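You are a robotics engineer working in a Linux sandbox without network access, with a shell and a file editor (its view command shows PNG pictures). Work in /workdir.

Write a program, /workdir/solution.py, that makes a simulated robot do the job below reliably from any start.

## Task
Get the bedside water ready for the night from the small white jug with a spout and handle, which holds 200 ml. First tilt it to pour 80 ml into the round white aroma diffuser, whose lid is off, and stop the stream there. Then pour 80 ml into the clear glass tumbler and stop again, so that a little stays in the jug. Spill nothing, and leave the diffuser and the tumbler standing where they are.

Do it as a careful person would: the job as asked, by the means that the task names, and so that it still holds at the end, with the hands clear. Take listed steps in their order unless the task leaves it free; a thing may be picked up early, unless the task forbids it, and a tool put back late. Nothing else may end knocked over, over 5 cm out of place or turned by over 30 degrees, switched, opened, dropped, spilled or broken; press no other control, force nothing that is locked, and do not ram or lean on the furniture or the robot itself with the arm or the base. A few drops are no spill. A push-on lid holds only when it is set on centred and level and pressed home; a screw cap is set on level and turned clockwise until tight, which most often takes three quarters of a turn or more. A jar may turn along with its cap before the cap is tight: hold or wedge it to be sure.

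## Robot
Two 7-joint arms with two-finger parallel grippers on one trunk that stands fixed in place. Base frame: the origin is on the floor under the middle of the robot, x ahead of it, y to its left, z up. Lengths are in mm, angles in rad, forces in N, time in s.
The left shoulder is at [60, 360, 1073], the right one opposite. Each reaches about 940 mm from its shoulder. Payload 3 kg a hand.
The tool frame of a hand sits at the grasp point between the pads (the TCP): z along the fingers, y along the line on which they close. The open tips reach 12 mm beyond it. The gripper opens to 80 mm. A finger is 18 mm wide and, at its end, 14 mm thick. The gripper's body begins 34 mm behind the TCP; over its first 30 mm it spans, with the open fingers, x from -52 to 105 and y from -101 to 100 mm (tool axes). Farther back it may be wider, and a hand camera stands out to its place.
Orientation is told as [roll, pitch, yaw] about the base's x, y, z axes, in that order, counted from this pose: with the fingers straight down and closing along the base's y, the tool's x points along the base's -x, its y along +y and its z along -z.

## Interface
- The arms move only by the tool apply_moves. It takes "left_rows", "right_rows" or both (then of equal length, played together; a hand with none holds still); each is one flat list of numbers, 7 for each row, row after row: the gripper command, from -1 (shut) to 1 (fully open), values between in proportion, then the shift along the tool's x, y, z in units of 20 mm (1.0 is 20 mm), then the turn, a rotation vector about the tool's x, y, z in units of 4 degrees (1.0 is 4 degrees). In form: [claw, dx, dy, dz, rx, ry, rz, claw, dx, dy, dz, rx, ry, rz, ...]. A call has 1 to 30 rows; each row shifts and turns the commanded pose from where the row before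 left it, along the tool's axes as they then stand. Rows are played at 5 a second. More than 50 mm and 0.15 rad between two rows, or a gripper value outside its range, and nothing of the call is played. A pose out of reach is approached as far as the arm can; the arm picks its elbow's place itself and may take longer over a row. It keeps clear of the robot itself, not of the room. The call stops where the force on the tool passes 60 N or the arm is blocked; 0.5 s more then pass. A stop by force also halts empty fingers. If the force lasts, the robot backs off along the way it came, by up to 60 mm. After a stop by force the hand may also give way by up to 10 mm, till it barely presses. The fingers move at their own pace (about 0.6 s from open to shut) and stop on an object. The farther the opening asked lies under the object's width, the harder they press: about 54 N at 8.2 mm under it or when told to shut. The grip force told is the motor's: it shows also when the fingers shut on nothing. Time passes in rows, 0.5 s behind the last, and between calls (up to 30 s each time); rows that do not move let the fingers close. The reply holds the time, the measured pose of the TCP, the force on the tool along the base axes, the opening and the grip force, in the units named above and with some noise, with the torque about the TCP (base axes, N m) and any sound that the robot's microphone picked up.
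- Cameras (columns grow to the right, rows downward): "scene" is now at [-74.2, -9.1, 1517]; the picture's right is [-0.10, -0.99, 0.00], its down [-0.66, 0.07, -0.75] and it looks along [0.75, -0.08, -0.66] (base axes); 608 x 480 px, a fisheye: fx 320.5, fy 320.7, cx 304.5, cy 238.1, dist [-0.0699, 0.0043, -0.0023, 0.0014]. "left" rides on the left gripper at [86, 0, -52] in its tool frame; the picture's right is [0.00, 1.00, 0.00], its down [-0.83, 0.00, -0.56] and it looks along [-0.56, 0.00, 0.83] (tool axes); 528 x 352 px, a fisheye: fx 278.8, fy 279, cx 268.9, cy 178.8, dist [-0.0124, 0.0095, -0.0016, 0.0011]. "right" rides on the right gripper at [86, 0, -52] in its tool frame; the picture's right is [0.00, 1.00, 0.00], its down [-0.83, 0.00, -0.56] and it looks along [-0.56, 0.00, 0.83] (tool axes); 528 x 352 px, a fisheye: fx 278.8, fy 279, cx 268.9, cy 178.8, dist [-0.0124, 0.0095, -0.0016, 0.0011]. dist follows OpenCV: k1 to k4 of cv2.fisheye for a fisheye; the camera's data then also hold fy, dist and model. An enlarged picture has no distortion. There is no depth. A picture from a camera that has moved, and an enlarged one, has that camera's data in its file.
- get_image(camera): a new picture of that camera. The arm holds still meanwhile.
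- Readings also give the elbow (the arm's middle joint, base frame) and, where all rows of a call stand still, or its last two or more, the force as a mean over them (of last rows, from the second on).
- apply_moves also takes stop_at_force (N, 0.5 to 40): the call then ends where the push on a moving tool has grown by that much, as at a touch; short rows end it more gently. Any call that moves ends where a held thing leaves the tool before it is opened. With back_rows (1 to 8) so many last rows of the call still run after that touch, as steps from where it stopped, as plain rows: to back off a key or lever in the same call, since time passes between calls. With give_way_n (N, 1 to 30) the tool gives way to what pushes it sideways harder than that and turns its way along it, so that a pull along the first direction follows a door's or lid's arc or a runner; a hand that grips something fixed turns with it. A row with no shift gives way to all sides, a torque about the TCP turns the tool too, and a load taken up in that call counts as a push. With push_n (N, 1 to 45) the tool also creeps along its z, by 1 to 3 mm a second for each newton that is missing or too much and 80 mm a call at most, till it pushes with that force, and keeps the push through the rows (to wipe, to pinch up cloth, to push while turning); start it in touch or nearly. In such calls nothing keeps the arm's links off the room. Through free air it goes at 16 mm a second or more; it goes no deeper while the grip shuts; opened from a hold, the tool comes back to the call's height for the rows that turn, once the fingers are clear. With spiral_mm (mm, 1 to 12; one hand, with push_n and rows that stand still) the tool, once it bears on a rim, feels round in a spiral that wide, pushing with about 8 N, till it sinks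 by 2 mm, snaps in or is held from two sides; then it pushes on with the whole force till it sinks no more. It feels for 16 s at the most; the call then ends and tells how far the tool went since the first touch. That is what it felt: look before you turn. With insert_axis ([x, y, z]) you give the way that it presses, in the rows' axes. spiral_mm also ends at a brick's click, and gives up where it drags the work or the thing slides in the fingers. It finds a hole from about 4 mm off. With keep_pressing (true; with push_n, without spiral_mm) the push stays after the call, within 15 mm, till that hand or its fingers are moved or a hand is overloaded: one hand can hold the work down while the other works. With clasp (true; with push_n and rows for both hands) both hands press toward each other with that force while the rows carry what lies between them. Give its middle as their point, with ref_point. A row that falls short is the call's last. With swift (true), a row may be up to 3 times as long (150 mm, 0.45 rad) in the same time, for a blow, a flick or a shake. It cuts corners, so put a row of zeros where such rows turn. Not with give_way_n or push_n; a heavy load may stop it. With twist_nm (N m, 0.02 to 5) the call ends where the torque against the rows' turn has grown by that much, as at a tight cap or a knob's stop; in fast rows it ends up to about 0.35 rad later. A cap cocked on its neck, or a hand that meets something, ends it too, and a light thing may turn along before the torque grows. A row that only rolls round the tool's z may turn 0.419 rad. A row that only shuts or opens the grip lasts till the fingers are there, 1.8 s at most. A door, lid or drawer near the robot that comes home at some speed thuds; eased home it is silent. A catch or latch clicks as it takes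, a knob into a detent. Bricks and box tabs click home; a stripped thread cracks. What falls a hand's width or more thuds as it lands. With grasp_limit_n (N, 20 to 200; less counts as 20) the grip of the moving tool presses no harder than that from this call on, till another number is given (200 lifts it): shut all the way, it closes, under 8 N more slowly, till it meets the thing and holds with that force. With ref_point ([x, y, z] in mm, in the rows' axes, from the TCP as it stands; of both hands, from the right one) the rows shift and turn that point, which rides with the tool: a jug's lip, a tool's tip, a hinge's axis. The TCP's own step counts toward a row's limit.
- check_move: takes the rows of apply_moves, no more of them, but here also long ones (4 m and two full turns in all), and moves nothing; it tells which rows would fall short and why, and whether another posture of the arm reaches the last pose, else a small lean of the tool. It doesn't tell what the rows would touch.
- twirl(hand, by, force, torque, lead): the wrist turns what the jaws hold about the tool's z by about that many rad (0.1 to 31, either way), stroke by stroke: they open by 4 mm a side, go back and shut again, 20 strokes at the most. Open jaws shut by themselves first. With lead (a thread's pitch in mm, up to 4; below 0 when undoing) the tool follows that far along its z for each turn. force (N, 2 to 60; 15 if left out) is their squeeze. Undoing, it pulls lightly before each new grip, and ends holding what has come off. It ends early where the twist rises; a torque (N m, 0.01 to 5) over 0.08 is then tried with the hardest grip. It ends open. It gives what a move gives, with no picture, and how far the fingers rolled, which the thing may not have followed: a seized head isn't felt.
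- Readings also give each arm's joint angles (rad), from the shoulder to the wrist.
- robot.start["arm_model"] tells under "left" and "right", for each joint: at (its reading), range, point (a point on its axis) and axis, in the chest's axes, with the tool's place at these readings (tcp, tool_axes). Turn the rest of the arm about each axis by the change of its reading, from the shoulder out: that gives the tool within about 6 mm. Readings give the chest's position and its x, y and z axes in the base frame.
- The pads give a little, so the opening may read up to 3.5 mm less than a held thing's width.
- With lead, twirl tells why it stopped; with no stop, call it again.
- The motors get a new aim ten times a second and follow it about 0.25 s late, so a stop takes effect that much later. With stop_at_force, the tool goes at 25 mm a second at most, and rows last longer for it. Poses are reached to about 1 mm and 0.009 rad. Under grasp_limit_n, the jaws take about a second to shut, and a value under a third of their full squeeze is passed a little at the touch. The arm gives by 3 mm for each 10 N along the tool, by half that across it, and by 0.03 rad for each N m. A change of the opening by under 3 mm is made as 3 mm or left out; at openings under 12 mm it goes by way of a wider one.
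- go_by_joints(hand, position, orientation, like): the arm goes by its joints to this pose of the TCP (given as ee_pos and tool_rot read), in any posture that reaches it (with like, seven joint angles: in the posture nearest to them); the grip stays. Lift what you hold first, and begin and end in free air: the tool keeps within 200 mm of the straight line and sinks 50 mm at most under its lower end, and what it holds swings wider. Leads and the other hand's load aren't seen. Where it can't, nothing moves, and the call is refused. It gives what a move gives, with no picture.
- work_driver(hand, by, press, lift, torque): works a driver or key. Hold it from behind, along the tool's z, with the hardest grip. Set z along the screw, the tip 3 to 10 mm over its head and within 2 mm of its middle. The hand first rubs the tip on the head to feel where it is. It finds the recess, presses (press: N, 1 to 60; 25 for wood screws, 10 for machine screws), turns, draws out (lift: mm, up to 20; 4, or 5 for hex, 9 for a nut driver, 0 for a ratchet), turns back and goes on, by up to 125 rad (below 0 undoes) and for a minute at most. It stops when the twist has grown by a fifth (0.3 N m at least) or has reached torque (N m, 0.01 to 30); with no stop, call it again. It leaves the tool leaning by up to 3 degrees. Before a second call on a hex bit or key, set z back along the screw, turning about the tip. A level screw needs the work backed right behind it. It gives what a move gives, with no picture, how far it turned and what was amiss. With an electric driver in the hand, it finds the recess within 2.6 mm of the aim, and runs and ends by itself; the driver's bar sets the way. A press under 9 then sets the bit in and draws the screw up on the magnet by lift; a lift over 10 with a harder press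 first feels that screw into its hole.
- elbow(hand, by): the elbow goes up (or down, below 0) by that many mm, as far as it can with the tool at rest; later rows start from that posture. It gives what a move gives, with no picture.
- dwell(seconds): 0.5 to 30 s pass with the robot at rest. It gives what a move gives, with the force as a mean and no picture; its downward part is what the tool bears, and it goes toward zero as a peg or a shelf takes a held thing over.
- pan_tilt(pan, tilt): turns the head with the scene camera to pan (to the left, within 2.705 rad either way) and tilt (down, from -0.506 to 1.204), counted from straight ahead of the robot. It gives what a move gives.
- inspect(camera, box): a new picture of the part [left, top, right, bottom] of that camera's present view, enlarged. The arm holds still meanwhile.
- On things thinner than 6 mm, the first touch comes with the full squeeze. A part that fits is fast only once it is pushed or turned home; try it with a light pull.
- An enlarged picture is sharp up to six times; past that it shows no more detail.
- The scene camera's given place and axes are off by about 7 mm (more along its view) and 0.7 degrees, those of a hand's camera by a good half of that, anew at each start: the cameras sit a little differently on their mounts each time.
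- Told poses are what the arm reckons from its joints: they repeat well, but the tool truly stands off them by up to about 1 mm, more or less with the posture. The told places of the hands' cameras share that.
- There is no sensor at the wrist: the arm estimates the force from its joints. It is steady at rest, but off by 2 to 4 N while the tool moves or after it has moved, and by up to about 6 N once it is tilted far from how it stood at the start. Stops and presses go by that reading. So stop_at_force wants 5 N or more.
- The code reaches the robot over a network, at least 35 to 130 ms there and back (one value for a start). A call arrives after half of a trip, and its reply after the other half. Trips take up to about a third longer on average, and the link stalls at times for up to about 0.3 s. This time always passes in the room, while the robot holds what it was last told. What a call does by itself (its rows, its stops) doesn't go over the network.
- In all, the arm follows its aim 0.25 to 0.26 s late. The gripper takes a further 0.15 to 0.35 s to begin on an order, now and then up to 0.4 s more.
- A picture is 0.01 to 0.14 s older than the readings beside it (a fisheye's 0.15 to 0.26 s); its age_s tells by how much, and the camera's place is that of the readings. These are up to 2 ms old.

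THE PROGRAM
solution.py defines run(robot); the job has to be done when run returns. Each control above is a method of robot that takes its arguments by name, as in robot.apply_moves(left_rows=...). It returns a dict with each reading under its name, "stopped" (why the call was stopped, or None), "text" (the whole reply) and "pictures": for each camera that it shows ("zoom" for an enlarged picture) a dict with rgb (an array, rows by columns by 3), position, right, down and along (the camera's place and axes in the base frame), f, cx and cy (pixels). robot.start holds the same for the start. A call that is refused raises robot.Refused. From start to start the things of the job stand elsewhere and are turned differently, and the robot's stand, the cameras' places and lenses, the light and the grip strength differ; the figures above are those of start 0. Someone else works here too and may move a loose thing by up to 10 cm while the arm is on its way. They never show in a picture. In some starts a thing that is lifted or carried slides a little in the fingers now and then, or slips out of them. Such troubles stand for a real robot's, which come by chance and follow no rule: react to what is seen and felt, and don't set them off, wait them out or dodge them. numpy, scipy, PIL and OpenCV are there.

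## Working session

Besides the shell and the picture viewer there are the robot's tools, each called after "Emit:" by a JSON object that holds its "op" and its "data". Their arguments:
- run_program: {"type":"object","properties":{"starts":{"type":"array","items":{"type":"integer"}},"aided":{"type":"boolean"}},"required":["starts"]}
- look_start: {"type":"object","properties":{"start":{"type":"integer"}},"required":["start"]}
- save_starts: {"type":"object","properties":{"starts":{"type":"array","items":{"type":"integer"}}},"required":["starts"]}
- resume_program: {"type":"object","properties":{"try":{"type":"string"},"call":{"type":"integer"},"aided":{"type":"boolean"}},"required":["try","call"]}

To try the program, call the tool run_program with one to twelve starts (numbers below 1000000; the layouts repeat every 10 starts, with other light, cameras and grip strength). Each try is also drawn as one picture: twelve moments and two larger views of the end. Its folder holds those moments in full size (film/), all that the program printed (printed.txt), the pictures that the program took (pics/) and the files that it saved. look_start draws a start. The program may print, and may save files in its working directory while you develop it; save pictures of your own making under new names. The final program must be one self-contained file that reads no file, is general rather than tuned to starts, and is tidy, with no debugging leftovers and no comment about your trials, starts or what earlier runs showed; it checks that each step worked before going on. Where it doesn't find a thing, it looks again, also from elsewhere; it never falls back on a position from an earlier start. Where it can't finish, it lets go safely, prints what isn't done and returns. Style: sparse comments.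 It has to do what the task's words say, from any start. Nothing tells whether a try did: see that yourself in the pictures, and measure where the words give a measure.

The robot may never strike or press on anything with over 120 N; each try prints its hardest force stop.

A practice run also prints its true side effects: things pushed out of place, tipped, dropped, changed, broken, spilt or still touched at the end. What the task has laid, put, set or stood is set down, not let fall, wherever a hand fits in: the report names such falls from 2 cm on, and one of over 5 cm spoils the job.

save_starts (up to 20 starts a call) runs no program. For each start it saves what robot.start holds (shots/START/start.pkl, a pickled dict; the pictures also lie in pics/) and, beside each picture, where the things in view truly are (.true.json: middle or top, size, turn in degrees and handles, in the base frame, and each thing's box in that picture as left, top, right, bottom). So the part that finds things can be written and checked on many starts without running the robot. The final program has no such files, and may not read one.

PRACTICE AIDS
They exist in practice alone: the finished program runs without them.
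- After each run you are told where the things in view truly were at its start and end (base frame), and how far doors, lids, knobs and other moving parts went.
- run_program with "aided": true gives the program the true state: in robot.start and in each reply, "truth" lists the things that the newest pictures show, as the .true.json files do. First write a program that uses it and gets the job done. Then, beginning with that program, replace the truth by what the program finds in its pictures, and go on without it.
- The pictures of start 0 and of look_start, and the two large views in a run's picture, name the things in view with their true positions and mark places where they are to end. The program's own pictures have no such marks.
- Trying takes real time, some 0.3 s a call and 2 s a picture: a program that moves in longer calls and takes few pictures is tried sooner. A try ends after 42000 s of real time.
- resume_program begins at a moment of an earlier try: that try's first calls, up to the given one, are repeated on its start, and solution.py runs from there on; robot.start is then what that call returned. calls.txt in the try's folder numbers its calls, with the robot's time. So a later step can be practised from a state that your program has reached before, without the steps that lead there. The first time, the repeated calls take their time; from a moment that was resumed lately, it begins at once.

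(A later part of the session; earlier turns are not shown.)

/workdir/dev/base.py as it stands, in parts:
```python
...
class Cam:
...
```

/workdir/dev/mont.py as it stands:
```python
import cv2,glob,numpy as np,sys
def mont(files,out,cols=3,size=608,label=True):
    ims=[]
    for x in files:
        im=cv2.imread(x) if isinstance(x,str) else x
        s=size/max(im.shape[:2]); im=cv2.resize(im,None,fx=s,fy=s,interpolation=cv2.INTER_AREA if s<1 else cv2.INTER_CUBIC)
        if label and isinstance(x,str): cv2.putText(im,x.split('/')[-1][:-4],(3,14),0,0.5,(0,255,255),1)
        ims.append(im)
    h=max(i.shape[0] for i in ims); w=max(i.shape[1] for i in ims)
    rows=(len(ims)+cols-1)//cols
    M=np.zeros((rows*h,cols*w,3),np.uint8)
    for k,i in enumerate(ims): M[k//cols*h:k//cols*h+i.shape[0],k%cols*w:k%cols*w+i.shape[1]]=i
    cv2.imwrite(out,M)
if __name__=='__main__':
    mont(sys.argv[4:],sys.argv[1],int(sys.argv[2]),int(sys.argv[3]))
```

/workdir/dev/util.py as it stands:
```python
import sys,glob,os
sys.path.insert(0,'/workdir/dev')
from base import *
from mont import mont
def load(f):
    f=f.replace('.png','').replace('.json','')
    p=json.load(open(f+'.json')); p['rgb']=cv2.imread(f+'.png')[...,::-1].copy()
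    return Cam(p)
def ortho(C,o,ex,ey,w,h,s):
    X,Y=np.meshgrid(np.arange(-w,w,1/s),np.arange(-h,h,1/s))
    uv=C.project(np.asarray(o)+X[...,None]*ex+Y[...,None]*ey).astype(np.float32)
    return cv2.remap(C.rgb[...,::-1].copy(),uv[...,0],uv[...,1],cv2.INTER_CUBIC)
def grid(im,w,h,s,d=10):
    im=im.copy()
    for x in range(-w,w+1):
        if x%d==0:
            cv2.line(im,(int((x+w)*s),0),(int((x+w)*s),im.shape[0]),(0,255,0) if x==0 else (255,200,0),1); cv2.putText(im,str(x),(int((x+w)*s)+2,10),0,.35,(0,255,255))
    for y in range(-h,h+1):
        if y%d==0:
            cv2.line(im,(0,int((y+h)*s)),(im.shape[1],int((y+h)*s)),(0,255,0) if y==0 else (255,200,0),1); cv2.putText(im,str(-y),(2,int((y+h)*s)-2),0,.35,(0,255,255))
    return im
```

Emit:
{"op": "run_program", "data": {"starts": [20,21,22,23,24,25,26,27,28,29], "aided": true}}

```text
start 20: the program ran to its end; ended at 77 s after 74 calls; force stops 0; side effects: none; picture: runs/011_start20/film.png
truly, at the start (base frame, mm): milk jug middle [459.0, -158.0, 550.0], turned 40.0 degrees; aroma diffuser middle [634.0, -213.0, 576.0], turned -140.0 degrees; tumbler middle [390.0, -72.0, 546.0], turned 136.0 degrees; fan head middle [614.0, -18.0, 722.0], turned to -0.0 degrees (shut 0.0, open 25.0); fan rotor middle [626.0, -32.0, 722.0], turned to -0.0 degrees (shut 0.0, open 360.0); desk fan plug middle [642.0, 169.0, 590.0], turned -50.0 degrees; parcel scale tare button middle [596.0, -302.0, 524.0], slid to -0.0 (shut 0.0, open 3.0); desk fan middle [563.0, 25.0, 589.0], turned 40.0 degrees; fan off button middle [508.0, 45.0, 523.0], slid to -0.0 (shut 0.0, open 3.0); desk fan cord middle [604.0, 147.0, 517.0]; fan high button middle [514.0, -2.0, 523.0], slid to -0.0 (shut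 0.0, open 3.0); parcel scale middle [615.0, -226.0, 516.0], turned -126.0 degrees
truly, at the end (base frame, mm): milk jug middle [459.0, -158.0, 550.0], turned 40.0 degrees; aroma diffuser middle [681.0, -206.0, 576.0], turned -112.0 degrees; tumbler middle [384.0, -55.0, 546.0], turned 131.0 degrees; aroma diffuser power button middle [625.0, -173.0, 576.0], slid to -0.0 (shut 0.0, open 3.0); parcel scale tare button middle [596.0, -302.0, 524.0], slid to -0.0 (shut 0.0, open 3.0); parcel scale middle [615.0, -226.0, 516.0], turned -126.0 degrees; fan head middle [614.0, -18.0, 722.0], turned to -0.0 degrees (shut 0.0, open 25.0); fan rotor middle [626.0, -32.0, 722.0], turned to -0.0 degrees (shut 0.0, open 360.0); fan high button middle [514.0, -2.0, 523.0], slid to -0.0 (shut 0.0, open 3.0); fan off button middle [508.0, 45.0, 523.0], slid to -0.0 (shut 0.0, open 3.0); top bedside drawer middle [509.0, -181.0, 383.0], slid to 41.3 (shut 0.0, open 292.0); desk fan middle [563.0, 25.0, 589.0], turned 40.0 degrees; diffuser lid middle [701.0, -9.0, 520.0], turned -140.0 degrees; jar candle middle [777.0, -197.0, 548.0], turned -140.0 degrees; desk fan cord middle [604.0, 147.0, 517.0]; desk fan plug middle [642.0, 169.0, 590.0], turned -50.0 degrees
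truly, parts that move: fan head turns from 0 (shut) to 25 (open) degrees: -0 at the start, -0 to -0 on the way, -0 at the end; fan rotor turns from 0 (shut) to 360 (open) degrees: -0 at the start, -0 to -0 on the way, -0 at the end; parcel scale tare button slides from 0 (shut) to 3 (open) mm: -0 at the start, -0 to -0 on the way, -0 at the end; fan off button slides from 0 (shut) to 3 (open) mm: -0 at the start, -0 to -0 on the way, -0 at the end; fan high button slides from 0 (shut) to 3 (open) mm: -0 at the start, -0 to -0 on the way, -0 at the end; aroma diffuser power button slides from 0 (shut) to 3 (open) mm: -0 at the start, -0 to -0 on the way, -0 at the end; top bedside drawer slides from 0 (shut) to 292 (open) mm: 41.3 at the start, 41.3 to 41.3 on the way, 41.3 at the end; fan low button slides from 0 (shut) to 3 (open) mm: -0 at the start, -0 to -0 on the way, -0 at the end
grip 62.2 48.2
grip 80.1 0.0
grip 12.4 47.9
G0 lean 40.1 centre in tool [-17.6   0.1  50.4]
G1 lean 39.6 centre in tool [-17.6  -0.1  50.4]
G2 lean 40.1 centre in tool [-18.1  -0.   50.4]
G3 lean 39.9 centre in tool [-18.2   0.7  50.7]
G4 lean 40.3 centre in tool [-17.4   0.2  50.9]
G5 lean 39.8 centre in tool [-17.5   0.4  50.8]
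grip 48.5 0.1
grip 62.6 48.2
grip 79.6 0.0

start 21: the program ran to its end; ended at 78 s after 74 calls; force stops 0; side effects: spilled 3 ml or g; something was spilt; picture: runs/011_start21/film.png
truly, at the start (base frame, mm): milk jug middle [428.0, 13.0, 550.0], turned -136.0 degrees; aroma diffuser middle [619.0, -37.0, 576.0], turned -134.0 degrees; tumbler middle [317.0, 66.0, 546.0], turned -58.0 degrees; fan head middle [576.0, 154.0, 722.0], turned to -0.0 degrees (shut 0.0, open 25.0); fan rotor middle [589.0, 142.0, 722.0], turned to -0.0 degrees (shut 0.0, open 360.0); desk fan plug middle [581.0, 344.0, 590.0], turned -44.0 degrees; desk fan middle [519.0, 191.0, 589.0], turned 46.0 degrees; fan off button middle [462.0, 204.0, 523.0], slid to -0.0 (shut 0.0, open 3.0); desk fan cord middle [545.0, 317.0, 516.0]; fan high button middle [474.0, 158.0, 523.0], slid to -0.0 (shut 0.0, open 3.0); parcel scale tare button middle [592.0, -129.0, 524.0], slid to -0.0 (shut 0.0, open 3.0); parcel scale middle [601.0, -52.0, 515.0], turned -120.0 degrees
truly, at the end (base frame, mm): milk jug middle [429.0, 13.0, 550.0], turned -136.0 degrees; aroma diffuser middle [654.0, -24.0, 576.0], turned -126.0 degrees; tumbler middle [314.0, 69.0, 546.0], turned -60.0 degrees; aroma diffuser power button middle [608.0, 22.0, 576.0], slid to -0.0 (shut 0.0, open 3.0); fan head middle [576.0, 154.0, 722.0], turned to -0.0 degrees (shut 0.0, open 25.0); fan rotor middle [589.0, 142.0, 722.0], turned to -0.0 degrees (shut 0.0, open 360.0); fan high button middle [474.0, 158.0, 523.0], slid to -0.0 (shut 0.0, open 3.0); fan low button middle [466.0, 179.0, 523.0], slid to -0.0 (shut 0.0, open 3.0); parcel scale middle [601.0, -52.0, 515.0], turned -120.0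 degrees; parcel scale tare button middle [592.0, -129.0, 524.0], slid to -0.0 (shut 0.0, open 3.0); fan off button middle [462.0, 204.0, 523.0], slid to -0.0 (shut 0.0, open 3.0); desk fan middle [519.0, 191.0, 589.0], turned 46.0 degrees; top bedside drawer middle [519.0, 10.0, 383.0], slid to 0.0 (shut 0.0, open 292.0); diffuser lid middle [661.0, 174.0, 520.0], turned -134.0 degrees; jar candle middle [750.0, -5.0, 548.0], turned -134.0 degrees; desk fan cord middle [545.0, 317.0, 516.0]
truly, parts that move: fan head turns from 0 (shut) to 25 (open) degrees: -0 at the start, -0 to -0 on the way, -0 at the end; fan rotor turns from 0 (shut) to 360 (open) degrees: -0 at the start, -0 to -0 on the way, -0 at the end; fan off button slides from 0 (shut) to 3 (open) mm: -0 at the start, -0 to -0 on the way, -0 at the end; fan high button slides from 0 (shut) to 3 (open) mm: -0 at the start, -0 to -0 on the way, -0 at the end; parcel scale tare button slides from 0 (shut) to 3 (open) mm: -0 at the start, -0 to -0 on the way, -0 at the end; aroma diffuser power button slides from 0 (shut) to 3 (open) mm: -0 at the start, -0 to -0 on the way, -0 at the end; top bedside drawer slides from 0 (shut) to 292 (open) mm: 0 at the start, 0 to 0 on the way, 0 at the end; fan low button slides from 0 (shut) to 3 (open) mm: -0 at the start, -0 to -0 on the way, -0 at the end
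grip 62.6 41.0
ERR 23.2 7.5 0.003 [0.625, 1.004, 0.03, 2.093, -0.511, 0.049, -0.49]
grip 80.1 0.1
ERR 27.0 6.6 0.007 [0.59, 0.663, 0.042, 2.431, -0.539, 0.061, -0.48]
grip 12.6 41.1
G0 lean 39.9 centre in tool [-18.4   0.5  50.3]
G1 lean 48.3 centre in tool [-10.6   0.2  52.5]
G2 lean 63.8 centre in tool [ 4.7 -0.5 52.9]
G3 lean 74.1 centre in tool [16.1  0.7 52.4]
ERR 47.4 25.5 0.021 [-0.339, 1.323, 0.719, 2.541, 0.093, -0.565, -1.74]
G4 lean 74.1 centre in tool [16.3  0.  51.7]
ERR 51.9 4.3 0.01 [-0.447, 1.342, 0.682, 2.299, -0.061, -0.218, -1.785]
G5 lean 66.4 centre in tool [ 8.4  0.2 54.6]
grip 48.5 0.1
ERR 59.8 2.7 0.017 [-0.944, 1.503, 0.789, 2.281, 0.295, 0.248, -2.478]
grip 62.6 41.0
grip 80.1 0.0

start 22: the program ran to its end; ended at 80 s after 74 calls; force stops 0; side effects: none; picture: runs/011_start22/film.png
truly, at the start (base frame, mm): milk jug middle [437.0, -14.0, 554.0], turned 41.0 degrees; aroma diffuser middle [614.0, -64.0, 580.0], turned -139.0 degrees; tumbler middle [346.0, 59.0, 550.0], turned -73.0 degrees; fan head middle [589.0, 130.0, 726.0], turned to -0.0 degrees (shut 0.0, open 25.0); fan rotor middle [601.0, 116.0, 726.0], turned to -0.0 degrees (shut 0.0, open 360.0); desk fan plug middle [612.0, 318.0, 594.0], turned -49.0 degrees; desk fan middle [536.0, 172.0, 592.0], turned 41.0 degrees; parcel scale tare button middle [578.0, -154.0, 528.0], slid to -0.0 (shut 0.0, open 3.0); desk fan cord middle [574.0, 295.0, 520.0]; fan off button middle [481.0, 190.0, 527.0], slid to -0.0 (shut 0.0, open 3.0); fan low button middle [483.0, 165.0, 527.0], slid to -0.0 (shut 0.0, open 3.0); fan high button middle [488.0, 144.0, 527.0], slid to -0.0 (shut 0.0, open 3.0); aroma diffuser power button middle [579.0, -10.0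, 580.0], slid to -0.0 (shut 0.0, open 3.0); diffuser lid middle [676.0, 141.0, 524.0], turned -139.0 degrees; plush cushion middle [808.0, -694.0, 800.0]; parcel scale middle [595.0, -78.0, 519.0], turned -125.0 degrees
truly, at the end (base frame, mm): milk jug middle [437.0, -14.0, 554.0], turned 42.0 degrees; aroma diffuser middle [660.0, -55.0, 580.0], turned -109.0 degrees; tumbler middle [346.0, 59.0, 550.0], turned -73.0 degrees; aroma diffuser power button middle [603.0, -24.0, 580.0], slid to -0.0 (shut 0.0, open 3.0); parcel scale tare button middle [578.0, -154.0, 528.0], slid to -0.0 (shut 0.0, open 3.0); parcel scale middle [595.0, -78.0, 519.0], turned -125.0 degrees; fan rotor middle [601.0, 116.0, 726.0], turned to -0.0 degrees (shut 0.0, open 360.0); fan head middle [589.0, 130.0, 726.0], turned to -0.0 degrees (shut 0.0, open 25.0); fan high button middle [488.0, 144.0, 527.0], slid to -0.0 (shut 0.0, open 3.0); fan low button middle [483.0, 165.0, 527.0], slid to -0.0 (shut 0.0, open 3.0); fan off button middle [481.0, 190.0, 527.0], slid to -0.0 (shut 0.0, open 3.0); top bedside drawer middle [481.0, -42.0, 387.0], slid to 50.1 (shut 0.0, open 292.0); desk fan middle [536.0, 172.0, 592.0], turned 41.0 degrees; diffuser lid middle [676.0, 141.0, 524.0], turned -139.0 degrees; jar candle middle [757.0, -45.0, 551.0], turned -138.0 degrees; desk fan cord middle [574.0, 295.0, 520.0]
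truly, parts that move: fan head turns from 0 (shut) to 25 (open) degrees: -0 at the start, -0 to -0 on the way, -0 at the end; fan rotor turns from 0 (shut) to 360 (open) degrees: -0 at the start, -0 to -0 on the way, -0 at the end; parcel scale tare button slides from 0 (shut) to 3 (open) mm: -0 at the start, -0 to -0 on the way, -0 at the end; fan off button slides from 0 (shut) to 3 (open) mm: -0 at the start, -0 to -0 on the way, -0 at the end; fan low button slides from 0 (shut) to 3 (open) mm: -0 at the start, -0 to -0 on the way, -0 at the end; fan high button slides from 0 (shut) to 3 (open) mm: -0 at the start, -0 to -0 on the way, -0 at the end; aroma diffuser power button slides from 0 (shut) to 3 (open) mm: -0 at the start, -0 to -0 on the way, -0 at the end; top bedside drawer slides from 0 (shut) to 292 (open) mm: 50.1 at the start, 50.1 to 50.1 on the way, 50.1 at the end
grip 62.0 63.1
grip 80.0 0.0
grip 12.5 62.8
G0 lean 39.8 centre in tool [-18.7   0.3  50.9]
G1 lean 41.1 centre in tool [-18.3  -0.4  50.8]
G2 lean 40.0 centre in tool [-18.2  -0.2  50.9]
G3 lean 39.8 centre in tool [-20.   -0.2  51. ]
ERR 49.0 82.5 0.176 [-0.361, 1.236, 0.627, 2.478, -0.113, -0.576, -1.377]
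G4 lean 39.3 centre in tool [-18.4  -0.3  51.5]
G5 lean 41.1 centre in tool [-18.7   0.3  50.9]
grip 48.4 0.1
grip 62.0 62.5
grip 80.0 0.1

start 23: the program ran to its end; ended at 78 s after 74 calls; force stops 0; side effects: none; picture: runs/011_start23/film.png
truly, at the start (base frame, mm): milk jug middle [477.0, -36.0, 549.0], turned 41.0 degrees; aroma diffuser middle [654.0, -86.0, 575.0], turned -139.0 degrees; tumbler middle [402.0, 70.0, 545.0], turned -81.0 degrees; fan head middle [629.0, 108.0, 721.0], turned to -0.0 degrees (shut 0.0, open 25.0); fan rotor middle [641.0, 94.0, 721.0], turned to -0.0 degrees (shut 0.0, open 360.0); desk fan plug middle [652.0, 296.0, 590.0], turned -49.0 degrees; fan off button middle [520.0, 168.0, 523.0], slid to -0.0 (shut 0.0, open 3.0); desk fan middle [576.0, 150.0, 588.0], turned 41.0 degrees; fan high button middle [528.0, 122.0, 523.0], slid to -0.0 (shut 0.0, open 3.0); desk fan cord middle [614.0, 273.0, 516.0]; parcel scale tare button middle [618.0, -176.0, 524.0], slid to -0.0 (shut 0.0, open 3.0); diffuser lid middle [715.0, 119.0, 519.0], turned -139.0 degrees; parcel scale middle [634.0, -100.0, 515.0], turned -125.0 degrees
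truly, at the end (base frame, mm): milk jug middle [475.0, -38.0, 549.0], turned 41.0 degrees; aroma diffuser middle [694.0, -73.0, 575.0], turned -110.0 degrees; tumbler middle [390.0, 87.0, 545.0], turned -92.0 degrees; aroma diffuser power button middle [638.0, -41.0, 575.0], slid to -0.0 (shut 0.0, open 3.0); parcel scale tare button middle [618.0, -176.0, 524.0], slid to -0.0 (shut 0.0, open 3.0); parcel scale middle [635.0, -100.0, 515.0], turned -125.0 degrees; fan rotor middle [641.0, 94.0, 721.0], turned to -0.0 degrees (shut 0.0, open 360.0); fan head middle [629.0, 108.0, 721.0], turned to -0.0 degrees (shut 0.0, open 25.0); fan high button middle [528.0, 122.0, 523.0], slid to -0.0 (shut 0.0, open 3.0); fan off button middle [520.0, 168.0, 523.0], slid to -0.0 (shut 0.0, open 3.0); desk fan middle [576.0, 150.0, 588.0], turned 41.0 degrees; top bedside drawer middle [558.0, -31.0, 382.0], slid to 0.0 (shut 0.0, open 292.0); jar candle middle [791.0, -67.0, 547.0], turned -138.0 degrees; diffuser lid middle [715.0, 119.0, 519.0], turned -139.0 degrees; desk fan cord middle [614.0, 273.0, 516.0]; desk fan plug middle [652.0, 296.0, 590.0], turned -49.0 degrees
truly, parts that move: fan head turns from 0 (shut) to 25 (open) degrees: -0 at the start, -0 to -0 on the way, -0 at the end; fan rotor turns from 0 (shut) to 360 (open) degrees: -0 at the start, -0 to -0 on the way, -0 at the end; fan off button slides from 0 (shut) to 3 (open) mm: -0 at the start, -0 to -0 on the way, -0 at the end; fan high button slides from 0 (shut) to 3 (open) mm: -0 at the start, -0 to -0 on the way, -0 at the end; parcel scale tare button slides from 0 (shut) to 3 (open) mm: -0 at the start, -0 to -0 on the way, -0 at the end; aroma diffuser power button slides from 0 (shut) to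 3 (open) mm: -0 at the start, -0 to -0 on the way, -0 at the end; top bedside drawer slides from 0 (shut) to 292 (open) mm: 0 at the start, 0 to 0 on the way, 0 at the end; fan low button slides from 0 (shut) to 3 (open) mm: -0 at the start, -0 to -0 on the way, -0 at the end
grip 63.1 43.0
grip 80.0 0.0
grip 12.6 43.3
G0 lean 40.3 centre in tool [-16.6   0.2  49.9]
G1 lean 40.5 centre in tool [-16.3   0.6  49.6]
G2 lean 40.0 centre in tool [-16.7  -0.2  49. ]
G3 lean 40.2 centre in tool [-15.4   0.4  49.4]
G4 lean 40.1 centre in tool [-16.6   0.   49.4]
G5 lean 39.9 centre in tool [-14.9   0.1  48.9]
grip 47.6 0.1
grip 63.4 43.4
grip 80.0 0.1

start 24: the program ran to its end; ended at 68 s after 74 calls; force stops 0; side effects: none; picture: runs/011_start24/film.png
truly, at the start (base frame, mm): milk jug middle [452.0, -38.0, 551.0], turned -125.0 degrees; aroma diffuser middle [638.0, -62.0, 577.0], turned -134.0 degrees; tumbler middle [347.0, 34.0, 547.0], turned 46.0 degrees; fan head middle [597.0, 129.0, 723.0], turned to -0.0 degrees (shut 0.0, open 25.0); fan rotor middle [610.0, 116.0, 723.0], turned to -0.0 degrees (shut 0.0, open 360.0); desk fan plug middle [604.0, 319.0, 592.0], turned -44.0 degrees; desk fan middle [541.0, 167.0, 590.0], turned 46.0 degrees; desk fan cord middle [568.0, 293.0, 518.0]; fan off button middle [484.0, 180.0, 524.0], slid to -0.0 (shut 0.0, open 3.0); fan low button middle [488.0, 155.0, 524.0], slid to -0.0 (shut 0.0, open 3.0); fan high button middle [495.0, 134.0, 524.0], slid to -0.0 (shut 0.0, open 3.0); aroma diffuser power button middle [599.0, -10.0, 577.0], slid to -0.0 (shut 0.0, open 3.0); diffuser lid middle [682.0, 148.0, 521.0], turned -134.0 degrees; parcel scale tare button middle [610.0, -155.0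, 525.0], slid to -0.0 (shut 0.0, open 3.0)
truly, at the end (base frame, mm): milk jug middle [452.0, -38.0, 551.0], turned -125.0 degrees; aroma diffuser middle [682.0, -49.0, 577.0], turned -107.0 degrees; tumbler middle [336.0, 51.0, 547.0], turned 40.0 degrees; aroma diffuser power button middle [624.0, -20.0, 577.0], slid to -0.0 (shut 0.0, open 3.0); fan head middle [597.0, 129.0, 723.0], turned to -0.0 degrees (shut 0.0, open 25.0); fan rotor middle [610.0, 116.0, 723.0], turned to -0.0 degrees (shut 0.0, open 360.0); parcel scale middle [620.0, -77.0, 517.0], turned -120.0 degrees; fan high button middle [495.0, 134.0, 524.0], slid to -0.0 (shut 0.0, open 3.0); parcel scale tare button middle [610.0, -155.0, 525.0], slid to -0.0 (shut 0.0, open 3.0); fan low button middle [488.0, 155.0, 524.0], slid to -0.0 (shut 0.0, open 3.0); fan off button middle [484.0, 180.0, 524.0], slid to -0.0 (shut 0.0, open 3.0); desk fan middle [541.0, 167.0, 590.0], turned 46.0 degrees; top bedside drawer middle [539.0, -15.0, 384.0], slid to 0.0 (shut 0.0, open 292.0); diffuser lid middle [682.0, 148.0, 521.0], turned -134.0 degrees; jar candle middle [777.0, -30.0, 549.0], turned -135.0 degrees; desk fan cord middle [568.0, 293.0, 518.0]
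truly, parts that move: fan head turns from 0 (shut) to 25 (open) degrees: -0 at the start, -0 to -0 on the way, -0 at the end; fan rotor turns from 0 (shut) to 360 (open) degrees: -0 at the start, -0 to -0 on the way, -0 at the end; fan off button slides from 0 (shut) to 3 (open) mm: -0 at the start, -0 to -0 on the way, -0 at the end; fan low button slides from 0 (shut) to 3 (open) mm: -0 at the start, -0 to -0 on the way, -0 at the end; fan high button slides from 0 (shut) to 3 (open) mm: -0 at the start, -0 to -0 on the way, -0 at the end; aroma diffuser power button slides from 0 (shut) to 3 (open) mm: -0 at the start, -0 to -0 on the way, -0 at the end; parcel scale tare button slides from 0 (shut) to 3 (open) mm: -0 at the start, -0 to -0 on the way, -0 at the end; top bedside drawer slides from 0 (shut) to 292 (open) mm: 0 at the start, 0 to 0 on the way, 0 at the end
grip 62.9 57.6
grip 79.9 0.1
grip 12.4 58.1
G0 lean 40.3 centre in tool [-17.3   0.6  50.8]
G1 lean 40.6 centre in tool [-17.4   1.3  50.8]
G2 lean 40.2 centre in tool [-16.9   1.2  51.2]
G3 lean 40.0 centre in tool [-16.8   1.3  50.2]
G4 lean 40.1 centre in tool [-17.5   1.2  50.3]
G5 lean 40.1 centre in tool [-17.6   1.7  50.8]
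grip 48.3 0.1
grip 62.6 57.8
ERR 60.9 2.8 0.005 [0.555, 1.005, 0.033, 2.1, -0.545, 0.049, -0.543]
grip 79.7 0.1

start 25: the program ran to its end; ended at 86 s after 76 calls; force stops 2, the hardest at 72 N; side effects: milk jug tipped; spilled 198 ml or g; something was spilt; picture: runs/011_start25/film.png
truly, at the start (base frame, mm): milk jug middle [453.0, -109.0, 542.0], turned -121.0 degrees; aroma diffuser middle [642.0, -158.0, 568.0], turned -140.0 degrees; tumbler middle [421.0, 2.0, 538.0], turned -140.0 degrees; fan head middle [622.0, 37.0, 714.0], turned to -0.0 degrees (shut 0.0, open 25.0); fan rotor middle [634.0, 23.0, 714.0], turned to -0.0 degrees (shut 0.0, open 360.0); desk fan plug middle [650.0, 225.0, 582.0], turned -50.0 degrees; parcel scale tare button middle [605.0, -246.0, 516.0], slid to -0.0 (shut 0.0, open 3.0); desk fan middle [570.0, 81.0, 581.0], turned 40.0 degrees; fan off button middle [515.0, 100.0, 515.0], slid to -0.0 (shut 0.0, open 3.0); fan high button middle [521.0, 53.0, 515.0], slid to -0.0 (shut 0.0, open 3.0); desk fan cord middle [611.0, 203.0, 509.0]; diffuser lid middle [709.0, 47.0, 512.0], turned -140.0 degrees; parcel scale middle [623.0, -171.0, 508.0], turned -126.0 degrees
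truly, at the end (base frame, mm): milk jug middle [413.0, -285.0, 21.0], turned -35.0 degrees; aroma diffuser middle [642.0, -158.0, 568.0], turned -140.0 degrees; tumbler middle [421.0, 2.0, 538.0], turned -140.0 degrees; aroma diffuser power button middle [609.0, -102.0, 568.0], slid to -0.0 (shut 0.0, open 3.0); fan head middle [622.0, 37.0, 714.0], turned to -0.0 degrees (shut 0.0, open 25.0); fan rotor middle [634.0, 23.0, 714.0], turned to -0.0 degrees (shut 0.0, open 360.0); fan high button middle [521.0, 53.0, 515.0], slid to -0.0 (shut 0.0, open 3.0); parcel scale middle [623.0, -171.0, 508.0], turned -126.0 degrees; parcel scale tare button middle [605.0, -246.0, 516.0], slid to -0.0 (shut 0.0, open 3.0); fan off button middle [515.0, 100.0, 515.0], slid to -0.0 (shut 0.0, open 3.0); desk fan middle [570.0, 81.0, 581.0], turned 40.0 degrees; top bedside drawer middle [521.0, -123.0, 375.0], slid to 35.9 (shut 0.0, open 292.0); diffuser lid middle [709.0, 47.0, 512.0], turned -140.0 degrees; jar candle middle [777.0, -141.0, 540.0], turned -140.0 degrees; desk fan cord middle [611.0, 203.0, 509.0]; desk fan plug middle [650.0, 225.0, 582.0], turned -50.0 degrees
truly, parts that move: fan head turns from 0 (shut) to 25 (open) degrees: -0 at the start, -0 to -0 on the way, -0 at the end; fan rotor turns from 0 (shut) to 360 (open) degrees: -0 at the start, -0 to -0 on the way, -0 at the end; parcel scale tare button slides from 0 (shut) to 3 (open) mm: -0 at the start, -0 to -0 on the way, -0 at the end; fan off button slides from 0 (shut) to 3 (open) mm: -0 at the start, -0 to -0 on the way, -0 at the end; fan high button slides from 0 (shut) to 3 (open) mm: -0 at the start, -0 to -0 on the way, -0 at the end; aroma diffuser power button slides from 0 (shut)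 to 3 (open) mm: -0 at the start, -0 to -0 on the way, -0 at the end; top bedside drawer slides from 0 (shut) to 292 (open) mm: 34.6 at the start, 33.7 to 35.9 on the way, 35.9 at the end; fan low button slides from 0 (shut) to 3 (open) mm: -0 at the start, -0 to -0 on the way, -0 at the end
grip 62.8 32.3
grip 79.8 0.1
grip 12.5 31.8
G0 lean 40.0 centre in tool [-16.9   0.7  50.2]
G1 lean 40.0 centre in tool [-17.5   0.8  50.1]
STOP stopped in row 10 (right hand): the held thing left the tool; the commanded pose is now the measured one
ERR 36.9 9.0 0.007 [-0.958, 1.127, 0.714, 2.489, -1.011, 0.024, -1.023]
G2 lean 146.2 centre in tool [520.4 133.4 406.7]
G3 lean 133.0 centre in tool [461.8 115.2 417.7]
G4 lean 132.8 centre in tool [514.1 -18.3 406.7]
G5 lean 136.1 centre in tool [442.5  31.1 382.9]
STOP stopped in row 4 (right hand): the force on the tool passed its limit at 72 N (the readings are from after the stop); the commanded pose is now the measured one
ERR 56.7 26.6 0.548 [-0.59, 1.566, 0.318, 1.709, 1.054, 1.489, -3.089]
grip 47.8 0.1
STOP stopped in row 2 (right hand): the force on the tool passed its limit at 72 N (the readings are from after the stop); the commanded pose is now the measured one
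ERR 59.6 53.3 0.502 [-0.595, 1.592, 0.307, 1.669, 1.04, 1.55, -3.074]
grip 0.0 25.0
grip 80.0 0.0

start 26: the program ran to its end; ended at 82 s after 74 calls; force stops 0; side effects: none; picture: runs/011_start26/film.png
truly, at the start (base frame, mm): milk jug middle [482.0, -26.0, 553.0], turned 44.0 degrees; aroma diffuser middle [662.0, -66.0, 579.0], turned -136.0 degrees; tumbler middle [419.0, 58.0, 549.0], turned 137.0 degrees; fan head middle [626.0, 126.0, 725.0], turned to -0.0 degrees (shut 0.0, open 25.0); fan rotor middle [639.0, 113.0, 725.0], turned to -0.0 degrees (shut 0.0, open 360.0); desk fan plug middle [638.0, 315.0, 593.0], turned -46.0 degrees; desk fan middle [571.0, 165.0, 592.0], turned 44.0 degrees; fan off button middle [514.0, 180.0, 526.0], slid to -0.0 (shut 0.0, open 3.0); fan high button middle [524.0, 134.0, 526.0], slid to -0.0 (shut 0.0, open 3.0); desk fan cord middle [602.0, 291.0, 519.0]; diffuser lid middle [712.0, 143.0, 523.0], turned -136.0 degrees; parcel scale tare button middle [631.0, -158.0, 527.0], slid to -0.0 (shut 0.0, open 3.0)
truly, at the end (base frame, mm): milk jug middle [480.0, -29.0, 553.0], turned 44.0 degrees; aroma diffuser middle [700.0, -53.0, 579.0], turned -120.0 degrees; tumbler middle [418.0, 59.0, 549.0], turned 137.0 degrees; aroma diffuser power button middle [649.0, -12.0, 579.0], slid to -0.0 (shut 0.0, open 3.0); parcel scale tare button middle [631.0, -158.0, 527.0], slid to -0.0 (shut 0.0, open 3.0); parcel scale middle [643.0, -81.0, 518.0], turned -122.0 degrees; fan head middle [626.0, 126.0, 725.0], turned to -0.0 degrees (shut 0.0, open 25.0); fan rotor middle [639.0, 113.0, 725.0], turned to -0.0 degrees (shut 0.0, open 360.0); fan high button middle [524.0, 134.0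, 526.0], slid to -0.0 (shut 0.0, open 3.0); fan low button middle [517.0, 156.0, 526.0], slid to -0.0 (shut 0.0, open 3.0); fan off button middle [514.0, 180.0, 526.0], slid to -0.0 (shut 0.0, open 3.0); top bedside drawer middle [529.0, -49.0, 386.0], slid to 47.7 (shut 0.0, open 292.0); desk fan middle [571.0, 165.0, 592.0], turned 44.0 degrees; jar candle middle [797.0, -39.0, 551.0], turned -136.0 degrees; diffuser lid middle [712.0, 143.0, 523.0], turned -136.0 degrees; desk fan cord middle [602.0, 291.0, 519.0]
truly, parts that move: fan head turns from 0 (shut) to 25 (open) degrees: -0 at the start, -0 to -0 on the way, -0 at the end; fan rotor turns from 0 (shut) to 360 (open) degrees: -0 at the start, -0 to -0 on the way, -0 at the end; fan off button slides from 0 (shut) to 3 (open) mm: -0 at the start, -0 to -0 on the way, -0 at the end; fan high button slides from 0 (shut) to 3 (open) mm: -0 at the start, -0 to -0 on the way, -0 at the end; parcel scale tare button slides from 0 (shut) to 3 (open) mm: -0 at the start, -0 to -0 on the way, -0 at the end; aroma diffuser power button slides from 0 (shut) to 3 (open) mm: -0 at the start, -0 to -0 on the way, -0 at the end; top bedside drawer slides from 0 (shut) to 292 (open) mm: 47.7 at the start, 47.7 to 47.7 on the way, 47.7 at the end; middle bedside drawer slides from 0 (shut) to 292 (open) mm: 0 at the start, 0 to 0 on the way, 0 at the end
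grip 62.2 46.3
grip 79.9 0.0
grip 12.6 46.2
G0 lean 40.1 centre in tool [-17.3  -0.5  50.4]
G1 lean 47.9 centre in tool [-9.9 -0.2 52.6]
G2 lean 68.0 centre in tool [ 9.3 -0.6 52.2]
G3 lean 67.9 centre in tool [ 8.8 -0.3 51.9]
G4 lean 68.3 centre in tool [ 9.1 -0.4 52.7]
ERR 52.7 3.3 0.011 [-0.592, 1.379, 0.586, 2.159, -0.983, -0.08, -1.009]
G5 lean 67.5 centre in tool [ 9.  -0.3 53.1]
grip 48.5 0.1
ERR 60.4 2.8 0.012 [-1.033, 1.499, 0.789, 2.222, 0.23, 0.344, -2.417]
grip 62.5 46.0
grip 79.5 0.0

start 27: the program ran to its end; ended at 84 s after 74 calls; force stops 0; side effects: none; picture: runs/011_start27/film.png
truly, at the start (base frame, mm): milk jug middle [483.0, -121.0, 542.0], turned 45.0 degrees; aroma diffuser middle [663.0, -160.0, 568.0], turned -135.0 degrees; tumbler middle [438.0, -8.0, 538.0], turned 129.0 degrees; fan head middle [625.0, 32.0, 714.0], turned to -0.0 degrees (shut 0.0, open 25.0); fan rotor middle [638.0, 19.0, 714.0], turned to -0.0 degrees (shut 0.0, open 360.0); desk fan plug middle [635.0, 222.0, 583.0], turned -45.0 degrees; parcel scale tare button middle [633.0, -252.0, 516.0], slid to -0.0 (shut 0.0, open 3.0); fan off button middle [513.0, 85.0, 515.0], slid to -0.0 (shut 0.0, open 3.0); desk fan middle [569.0, 71.0, 581.0], turned 45.0 degrees; fan low button middle [516.0, 60.0, 515.0], slid to -0.0 (shut 0.0, open 3.0); parcel scale middle [645.0, -174.0, 508.0], turned -121.0 degrees; fan high button middle [523.0, 39.0, 515.0], slid to -0.0 (shut 0.0, open 3.0); desk fan cord middle [599.0, 196.0, 509.0]
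truly, at the end (base frame, mm): milk jug middle [485.0, -120.0, 542.0], turned 45.0 degrees; aroma diffuser middle [699.0, -141.0, 568.0], turned -126.0 degrees; tumbler middle [434.0, 2.0, 538.0], turned 127.0 degrees; aroma diffuser power button middle [653.0, -95.0, 568.0], slid to -0.0 (shut 0.0, open 3.0); parcel scale tare button middle [633.0, -252.0, 516.0], slid to -0.0 (shut 0.0, open 3.0); parcel scale middle [645.0, -174.0, 508.0], turned -121.0 degrees; fan high button middle [523.0, 39.0, 515.0], slid to -0.0 (shut 0.0, open 3.0); fan head middle [625.0, 32.0, 714.0], turned to -0.0 degrees (shut 0.0, open 25.0); fan rotor middle [638.0, 19.0, 714.0], turned to -0.0 degrees (shut 0.0, open 360.0); fan off button middle [513.0, 85.0, 515.0], slid to -0.0 (shut 0.0, open 3.0); top bedside drawer middle [541.0, -134.0, 375.0], slid to 33.0 (shut 0.0, open 292.0); desk fan middle [569.0, 71.0, 581.0], turned 45.0 degrees; jar candle middle [797.0, -131.0, 540.0], turned -135.0 degrees; diffuser lid middle [711.0, 50.0, 512.0], turned -135.0 degrees; desk fan cord middle [599.0, 196.0, 509.0]; desk fan plug middle [635.0, 222.0, 583.0], turned -45.0 degrees
truly, parts that move: fan head turns from 0 (shut) to 25 (open) degrees: -0 at the start, -0 to -0 on the way, -0 at the end; fan rotor turns from 0 (shut) to 360 (open) degrees: -0 at the start, -0 to -0 on the way, -0 at the end; parcel scale tare button slides from 0 (shut) to 3 (open) mm: -0 at the start, -0 to -0 on the way, -0 at the end; fan off button slides from 0 (shut) to 3 (open) mm: -0 at the start, -0 to -0 on the way, -0 at the end; fan low button slides from 0 (shut) to 3 (open) mm: -0 at the start, -0 to -0 on the way, -0 at the end; fan high button slides from 0 (shut) to 3 (open) mm: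 -0 at the start, -0 to -0 on the way, -0 at the end; aroma diffuser power button slides from 0 (shut) to 3 (open) mm: -0 at the start, -0 to -0 on the way, -0 at the end; top bedside drawer slides from 0 (shut) to 292 (open) mm: 33 at the start, 33 to 33 on the way, 33 at the end
grip 62.9 39.3
ERR 23.5 6.5 0.004 [0.677, 1.021, -0.031, 2.101, 1.002, 0.033, 1.18]
grip 80.0 0.1
ERR 27.2 6.7 0.005 [0.665, 0.686, -0.03, 2.44, 1.04, 0.021, 1.124]
grip 12.5 39.5
G0 lean 40.2 centre in tool [-16.6   0.3  50.6]
G1 lean 40.6 centre in tool [-15.8  -0.1  51.2]
G2 lean 42.1 centre in tool [-14.9  -0.1  51. ]
G3 lean 46.0 centre in tool [-11.7   0.   52.9]
G4 lean 55.8 centre in tool [-3.1 -0.2 53.7]
G5 lean 56.0 centre in tool [-2.3 -0.2 53.2]
grip 48.4 0.0
grip 62.7 38.8
ERR 79.7 5.2 0.01 [0.524, 1.014, 0.01, 2.164, 0.171, -0.044, -0.435]
grip 80.0 0.1
ERR 83.4 4.4 0.006 [0.482, 0.663, 0.019, 2.512, 0.162, -0.033, -0.45]

start 28: the program ran to its end; ended at 81 s after 74 calls; force stops 0; side effects: none; picture: runs/011_start28/film.png
truly, at the start (base frame, mm): milk jug middle [470.0, 28.0, 542.0], turned 52.0 degrees; aroma diffuser middle [653.0, 11.0, 568.0], turned -128.0 degrees; tumbler middle [384.0, 110.0, 538.0], turned -5.0 degrees; fan head middle [592.0, 198.0, 714.0], turned to -0.0 degrees (shut 0.0, open 25.0); fan rotor middle [607.0, 186.0, 714.0], turned to -0.0 degrees (shut 0.0, open 360.0); desk fan plug middle [580.0, 387.0, 582.0], turned -38.0 degrees; parcel scale tare button middle [634.0, -83.0, 516.0], slid to -0.0 (shut 0.0, open 3.0); aroma diffuser power button middle [609.0, 59.0, 568.0], slid to -0.0 (shut 0.0, open 3.0); parcel scale middle [637.0, -5.0, 507.0], turned -114.0 degrees; desk fan middle [533.0, 229.0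, 580.0], turned 52.0 degrees; fan off button middle [475.0, 237.0, 515.0], slid to -0.0 (shut 0.0, open 3.0); desk fan cord middle [547.0, 357.0, 508.0]; fan low button middle [481.0, 213.0, 515.0], slid to -0.0 (shut 0.0, open 3.0); fan high button middle [491.0, 192.0, 515.0], slid to -0.0 (shut 0.0, open 3.0); jar candle middle [781.0, 55.0, 539.0], turned -128.0 degrees; diffuser lid middle [676.0, 225.0, 512.0], turned -128.0 degrees
truly, at the end (base frame, mm): milk jug middle [471.0, 27.0, 542.0], turned 51.0 degrees; aroma diffuser middle [696.0, 29.0, 568.0], turned -101.0 degrees; tumbler middle [380.0, 111.0, 538.0], turned -9.0 degrees; aroma diffuser power button middle [635.0, 51.0, 568.0], slid to -0.0 (shut 0.0, open 3.0); parcel scale tare button middle [635.0, -83.0, 516.0], slid to -0.0 (shut 0.0, open 3.0); parcel scale middle [638.0, -5.0, 507.0], turned -114.0 degrees; fan head middle [592.0, 198.0, 714.0], turned to -0.0 degrees (shut 0.0, open 25.0); fan rotor middle [607.0, 186.0, 714.0], turned to -0.0 degrees (shut 0.0, open 360.0); fan high button middle [491.0, 192.0, 515.0], slid to -0.0 (shut 0.0, open 3.0); fan off button middle [475.0, 237.0, 515.0], slid to -0.0 (shut 0.0, open 3.0); top bedside drawer middle [516.0, 6.0, 374.0], slid to 53.4 (shut 0.0, open 292.0); desk fan middle [533.0, 229.0, 580.0], turned 52.0 degrees; diffuser lid middle [676.0, 225.0, 512.0], turned -128.0 degrees; jar candle middle [788.0, 58.0, 539.0], turned -129.0 degrees; desk fan cord middle [547.0, 357.0, 508.0]; desk fan plug middle [580.0, 387.0, 582.0], turned -38.0 degrees
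truly, parts that move: fan head turns from 0 (shut) to 25 (open) degrees: -0 at the start, -0 to -0 on the way, -0 at the end; fan rotor turns from 0 (shut) to 360 (open) degrees: -0 at the start, -0 to -0 on the way, -0 at the end; parcel scale tare button slides from 0 (shut) to 3 (open) mm: -0 at the start, -0 to -0 on the way, -0 at the end; aroma diffuser power button slides from 0 (shut) to 3 (open) mm: -0 at the start, -0 to -0 on the way, -0 at the end; fan off button slides from 0 (shut) to 3 (open) mm: -0 at the start, -0 to -0 on the way, -0 at the end; fan low button slides from 0 (shut) to 3 (open) mm: -0 at the start, -0 to -0 on the way, -0 at the end; fan high button slides from 0 (shut) to 3 (open) mm: -0 at the start, -0 to -0 on the way, -0 at the end; top bedside drawer slides from 0 (shut) to 292 (open) mm: 53.4 at the start, 53.4 to 53.4 on the way, 53.4 at the end
grip 62.6 22.3
grip 79.9 0.1
grip 12.6 22.6
G0 lean 39.6 centre in tool [-17.8   1.   49.9]
G1 lean 40.2 centre in tool [-18.1   1.5  50.9]
G2 lean 40.9 centre in tool [-17.8   1.1  50.8]
G3 lean 41.0 centre in tool [-17.2   0.8  51.2]
G4 lean 41.2 centre in tool [-17.1   0.   51. ]
G5 lean 40.9 centre in tool [-16.3   1.3  50.6]
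grip 47.6 0.1
grip 62.6 22.4
grip 79.6 0.0

start 29: the program ran to its end; ended at 85 s after 74 calls; force stops 0; side effects: none; picture: runs/011_start29/film.png
truly, at the start (base frame, mm): milk jug middle [459.0, -29.0, 551.0], turned 50.0 degrees; aroma diffuser middle [641.0, -53.0, 577.0], turned -130.0 degrees; tumbler middle [356.0, 23.0, 547.0], turned -70.0 degrees; fan head middle [587.0, 136.0, 723.0], turned to -0.0 degrees (shut 0.0, open 25.0); fan rotor middle [601.0, 124.0, 723.0], turned to -0.0 degrees (shut 0.0, open 360.0); desk fan plug middle [582.0, 325.0, 591.0], turned -40.0 degrees; desk fan middle [529.0, 169.0, 589.0], turned 50.0 degrees; fan high button middle [485.0, 134.0, 524.0], slid to -0.0 (shut 0.0, open 3.0); fan off button middle [471.0, 179.0, 524.0], slid to -0.0 (shut 0.0, open 3.0)
truly, at the end (base frame, mm): milk jug middle [460.0, -28.0, 551.0], turned 50.0 degrees; aroma diffuser middle [668.0, -37.0, 577.0], turned -117.0 degrees; tumbler middle [353.0, 28.0, 547.0], turned -71.0 degrees; aroma diffuser power button middle [616.0, 1.0, 577.0], slid to -0.0 (shut 0.0, open 3.0); parcel scale tare button middle [619.0, -147.0, 525.0], slid to -0.0 (shut 0.0, open 3.0); parcel scale middle [624.0, -69.0, 516.0], turned -116.0 degrees; fan head middle [587.0, 136.0, 723.0], turned to -0.0 degrees (shut 0.0, open 25.0); fan rotor middle [601.0, 124.0, 723.0], turned to -0.0 degrees (shut 0.0, open 360.0); fan high button middle [485.0, 134.0, 524.0], slid to -0.0 (shut 0.0, open 3.0); fan off button middle [471.0, 179.0, 524.0], slid to -0.0 (shut 0.0, open 3.0); desk fan middle [529.0, 169.0, 589.0], turned 50.0 degrees; top bedside drawer middle [539.0, -12.0, 384.0], slid to 0.0 (shut 0.0,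 open 292.0); jar candle middle [771.0, -14.0, 548.0], turned -130.0 degrees; diffuser lid middle [671.0, 160.0, 521.0], turned -130.0 degrees; desk fan cord middle [548.0, 297.0, 517.0]; desk fan plug middle [582.0, 325.0, 591.0], turned -40.0 degrees
truly, parts that move: fan head turns from 0 (shut) to 25 (open) degrees: -0 at the start, -0 to -0 on the way, -0 at the end; fan rotor turns from 0 (shut) to 360 (open) degrees: -0 at the start, -0 to -0 on the way, -0 at the end; fan high button slides from 0 (shut) to 3 (open) mm: -0 at the start, -0 to -0 on the way, -0 at the end; fan off button slides from 0 (shut) to 3 (open) mm: -0 at the start, -0 to -0 on the way, -0 at the end; aroma diffuser power button slides from 0 (shut) to 3 (open) mm: -0 at the start, -0 to -0 on the way, -0 at the end; parcel scale tare button slides from 0 (shut) to 3 (open) mm: -0 at the start, -0 to -0 on the way, -0 at the end; top bedside drawer slides from 0 (shut) to 292 (open) mm: 0 at the start, 0 to 0 on the way, 0 at the end; middle bedside drawer slides from 0 (shut) to 292 (open) mm: 0 at the start, 0 to 0 on the way, 0 at the end
grip 62.3 50.0
ERR 22.4 7.8 0.006 [0.908, 1.014, -0.101, 2.053, 0.874, 0.113, 1.421]
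grip 80.1 0.0
ERR 25.9 7.3 0.01 [0.946, 0.679, -0.145, 2.395, 0.881, 0.126, 1.384]
grip 12.5 50.2
G0 lean 39.8 centre in tool [-18.2   0.1  50.1]
G1 lean 43.9 centre in tool [-14.2  -0.3  51.9]
G2 lean 53.0 centre in tool [-5.6 -0.8 53.6]
G3 lean 59.2 centre in tool [-1.5 -0.6 55. ]
G4 lean 68.1 centre in tool [ 8.4 -0.6 54.4]
ERR 54.5 4.5 0.01 [-0.651, 1.381, 0.698, 2.136, -0.653, 0.229, -1.548]
G5 lean 68.5 centre in tool [ 8.5  0.3 53.5]
grip 48.4 0.1
grip 62.5 50.2
grip 80.1 0.0
```

```bash
cd /workdir && cat > dev/log.py <<'E'
from util import *
np.set_printoptions(precision=2,suppress=True,linewidth=200)
def getlog(d):
    L=pickle.load(open(f'/workdir/runs/{d}/log.pkl','rb'))
    for e in L:
        e['pic']['rgb']=cv2.imdecode(e['pic']['rgb'],1); e['cam']=Cam(e['pic']); e['T']={t['name']:t for t in e['truth'] or []}
    return L
def bytag(L): return {e['tag']:e for e in L}
def bgr(e): return e['pic']['rgb'][...,::-1].copy()
E
cd dev && python3 - <<'E'
from log import *
ims=[]
for s in (20,21,25):
    B=bytag(getlog(f'011_start{s}'))
    for t in ['G1:scene:zoom','G2:scene:zoom','G3:scene:zoom','G4:scene:zoom']: ims.append(bgr(B[t]))
mont(ims,'/tmp/m.png',4,480)
E
cat ../runs/011_start25/moves.txt | sed -n 20,50p
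```

```text
('right', 20.8, array([-0. , -0.3,  0.1]), np.float64(0.004), [0.485, 1.0, -0.033, 2.204, -0.475, -0.068, -0.595], [1.6, 0.6, -4.0], 62.8)
('PIC', 'neck2:right', 39996, ([444.0, -149.0, 549.0], -92.0, 0), [421.0, 2.0, 538.0], [642.0, -158.0, 568.0])
('right', 21.9, array([ 0.1, -0.1, -0.1]), np.float64(0.003), [0.49, 1.021, -0.037, 2.187, -0.471, -0.075, -0.593], [-1.1, 0.4, -4.1], 62.8)
('right', 25.2, array([-0.4, -0.1,  0.3]), np.float64(0.006), [0.461, 0.644, -0.045, 2.546, -0.517, -0.059, -0.592], [0.6, 0.9, -1.3], 79.8)
('PIC', 'E:right', 40003, ([444.0, -149.0, 542.0], -91.0, 0), [421.0, 2.0, 538.0], [642.0, -158.0, 568.0])
('right', 26.5, array([-0.3,  0.1,  0.4]), np.float64(0.008), [0.468, 0.642, -0.049, 2.543, -0.518, -0.047, -0.593], [0.2, 0.9, -1.7], 79.8)
('PIC', 'E2:right', 40005, ([444.0, -149.0, 542.0], -91.0, 0), [421.0, 2.0, 538.0], [642.0, -158.0, 568.0])
('PIC', 'E2:scene:zoom', 40007, ([444.0, -149.0, 542.0], -91.0, 0), [421.0, 2.0, 538.0], [642.0, -158.0, 568.0])
('right', 29.3, array([-0.3,  0.4, -1.2]), np.float64(0.004), [-0.929, 1.368, 0.553, 2.279, -1.061, 0.005, -1.161], [1.0, 0.5, 2.2], 47.8)
('PIC', 'F:right', 40011, ([444.0, -149.0, 542.0], -91.0, 0), [421.0, 2.0, 538.0], [642.0, -158.0, 568.0])
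('right', 30.8, array([1.1, 0.4, 0.3]), np.float64(0.005), [-0.771, 1.456, 0.497, 2.166, -1.052, -0.087, -1.119], [-1.4, 2.5, -1.4], 47.8)
('PIC', 'G0:right', 40017, ([444.0, -149.0, 542.0], -91.0, 0), [421.0, 2.0, 538.0], [642.0, -158.0, 568.0])
('PIC', 'G0:right:zoom', 40018, ([444.0, -149.0, 542.0], -91.0, 0), [421.0, 2.0, 538.0], [642.0, -158.0, 568.0])
('PIC', 'G0:scene:zoom', 40019, ([444.0, -149.0, 542.0], -91.0, 0), [421.0, 2.0, 538.0], [642.0, -158.0, 568.0])
('right', 34.0, array([ 0.7, -0.6,  0.1]), np.float64(0.002), [-0.782, 1.422, 0.508, 2.199, -1.051, -0.082, -1.108], [0.9, 1.3, -5.6], 12.5)
('PIC', 'G1:right', 40022, ([444.0, -150.0, 554.0], -91.0, 0), [421.0, 2.0, 538.0], [642.0, -158.0, 568.0])
('PIC', 'G1:right:zoom', 40023, ([444.0, -150.0, 554.0], -91.0, 0), [421.0, 2.0, 538.0], [642.0, -158.0, 568.0])
('PIC', 'G1:scene:zoom', 40025, ([444.0, -150.0, 554.0], -91.0, 0), [421.0, 2.0, 538.0], [642.0, -158.0, 568.0])
('right', 36.9, array([ 0.3, -0. , -9. ]), np.float64(0.007), [-0.958, 1.127, 0.714, 2.489, -1.011, 0.024, -1.023], [-1.4, 1.0, -0.6], 0.0)
('PIC', 'G2:right', 40098, ([380.0, -269.0, 470.0], -93.0, 60), [421.0, 2.0, 538.0], [642.0, -158.0, 568.0])
('PIC', 'G2:right:zoom', 40108, ([344.0, -298.0, 329.0], -72.0, 82), [421.0, 2.0, 538.0], [642.0, -158.0, 568.0])
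('PIC', 'G2:scene:zoom', 40123, ([306.0, -328.0, 64.0], 13.0, 106), [421.0, 2.0, 538.0], [642.0, -158.0, 568.0])
('right', 40.0, array([0.3, 0. , 0.1]), np.float64(0.002), [-0.562, 1.196, 0.436, 2.15, -0.663, -0.377, -0.738], [0.9, -0.3, 1.2], 0.0)
('PIC', 'G3:right', 40221, ([413.0, -285.0, 21.0], -35.0, 96), [421.0, 2.0, 538.0], [642.0, -158.0, 568.0])
('PIC', 'G3:right:zoom', 40232, ([413.0, -285.0, 21.0], -35.0, 96), [421.0, 2.0, 538.0], [642.0, -158.0, 568.0])
('PIC', 'G3:scene:zoom', 40242, ([413.0, -285.0, 21.0], -35.0, 96), [421.0, 2.0, 538.0], [642.0, -158.0, 568.0])
('right', 44.3, array([-0.2, -0.3, -0.4]), np.float64(0.004), [-0.26, 1.082, 0.387, 2.44, -0.73, -0.464, -0.88], [-0.8, 1.7, -1.5], 0.0)
('PIC', 'G4:right', 40283, ([413.0, -285.0, 21.0], -35.0, 96), [421.0, 2.0, 538.0], [642.0, -158.0, 568.0])
('PIC', 'G4:right:zoom', 40291, ([413.0, -285.0, 21.0], -35.0, 96), [421.0, 2.0, 538.0], [642.0, -158.0, 568.0])
('PIC', 'G4:scene:zoom', 40300, ([413.0, -285.0, 21.0], -35.0, 96), [421.0, 2.0, 538.0], [642.0, -158.0, 568.0])
('right', 48.5, array([0.4, 1.2, 0. ]), np.float64(0.005), [-0.784, 1.377, 0.517, 2.238, -1.073, -0.087, -1.065], [-0.6, 1.2, -1.2], 0.0)
```

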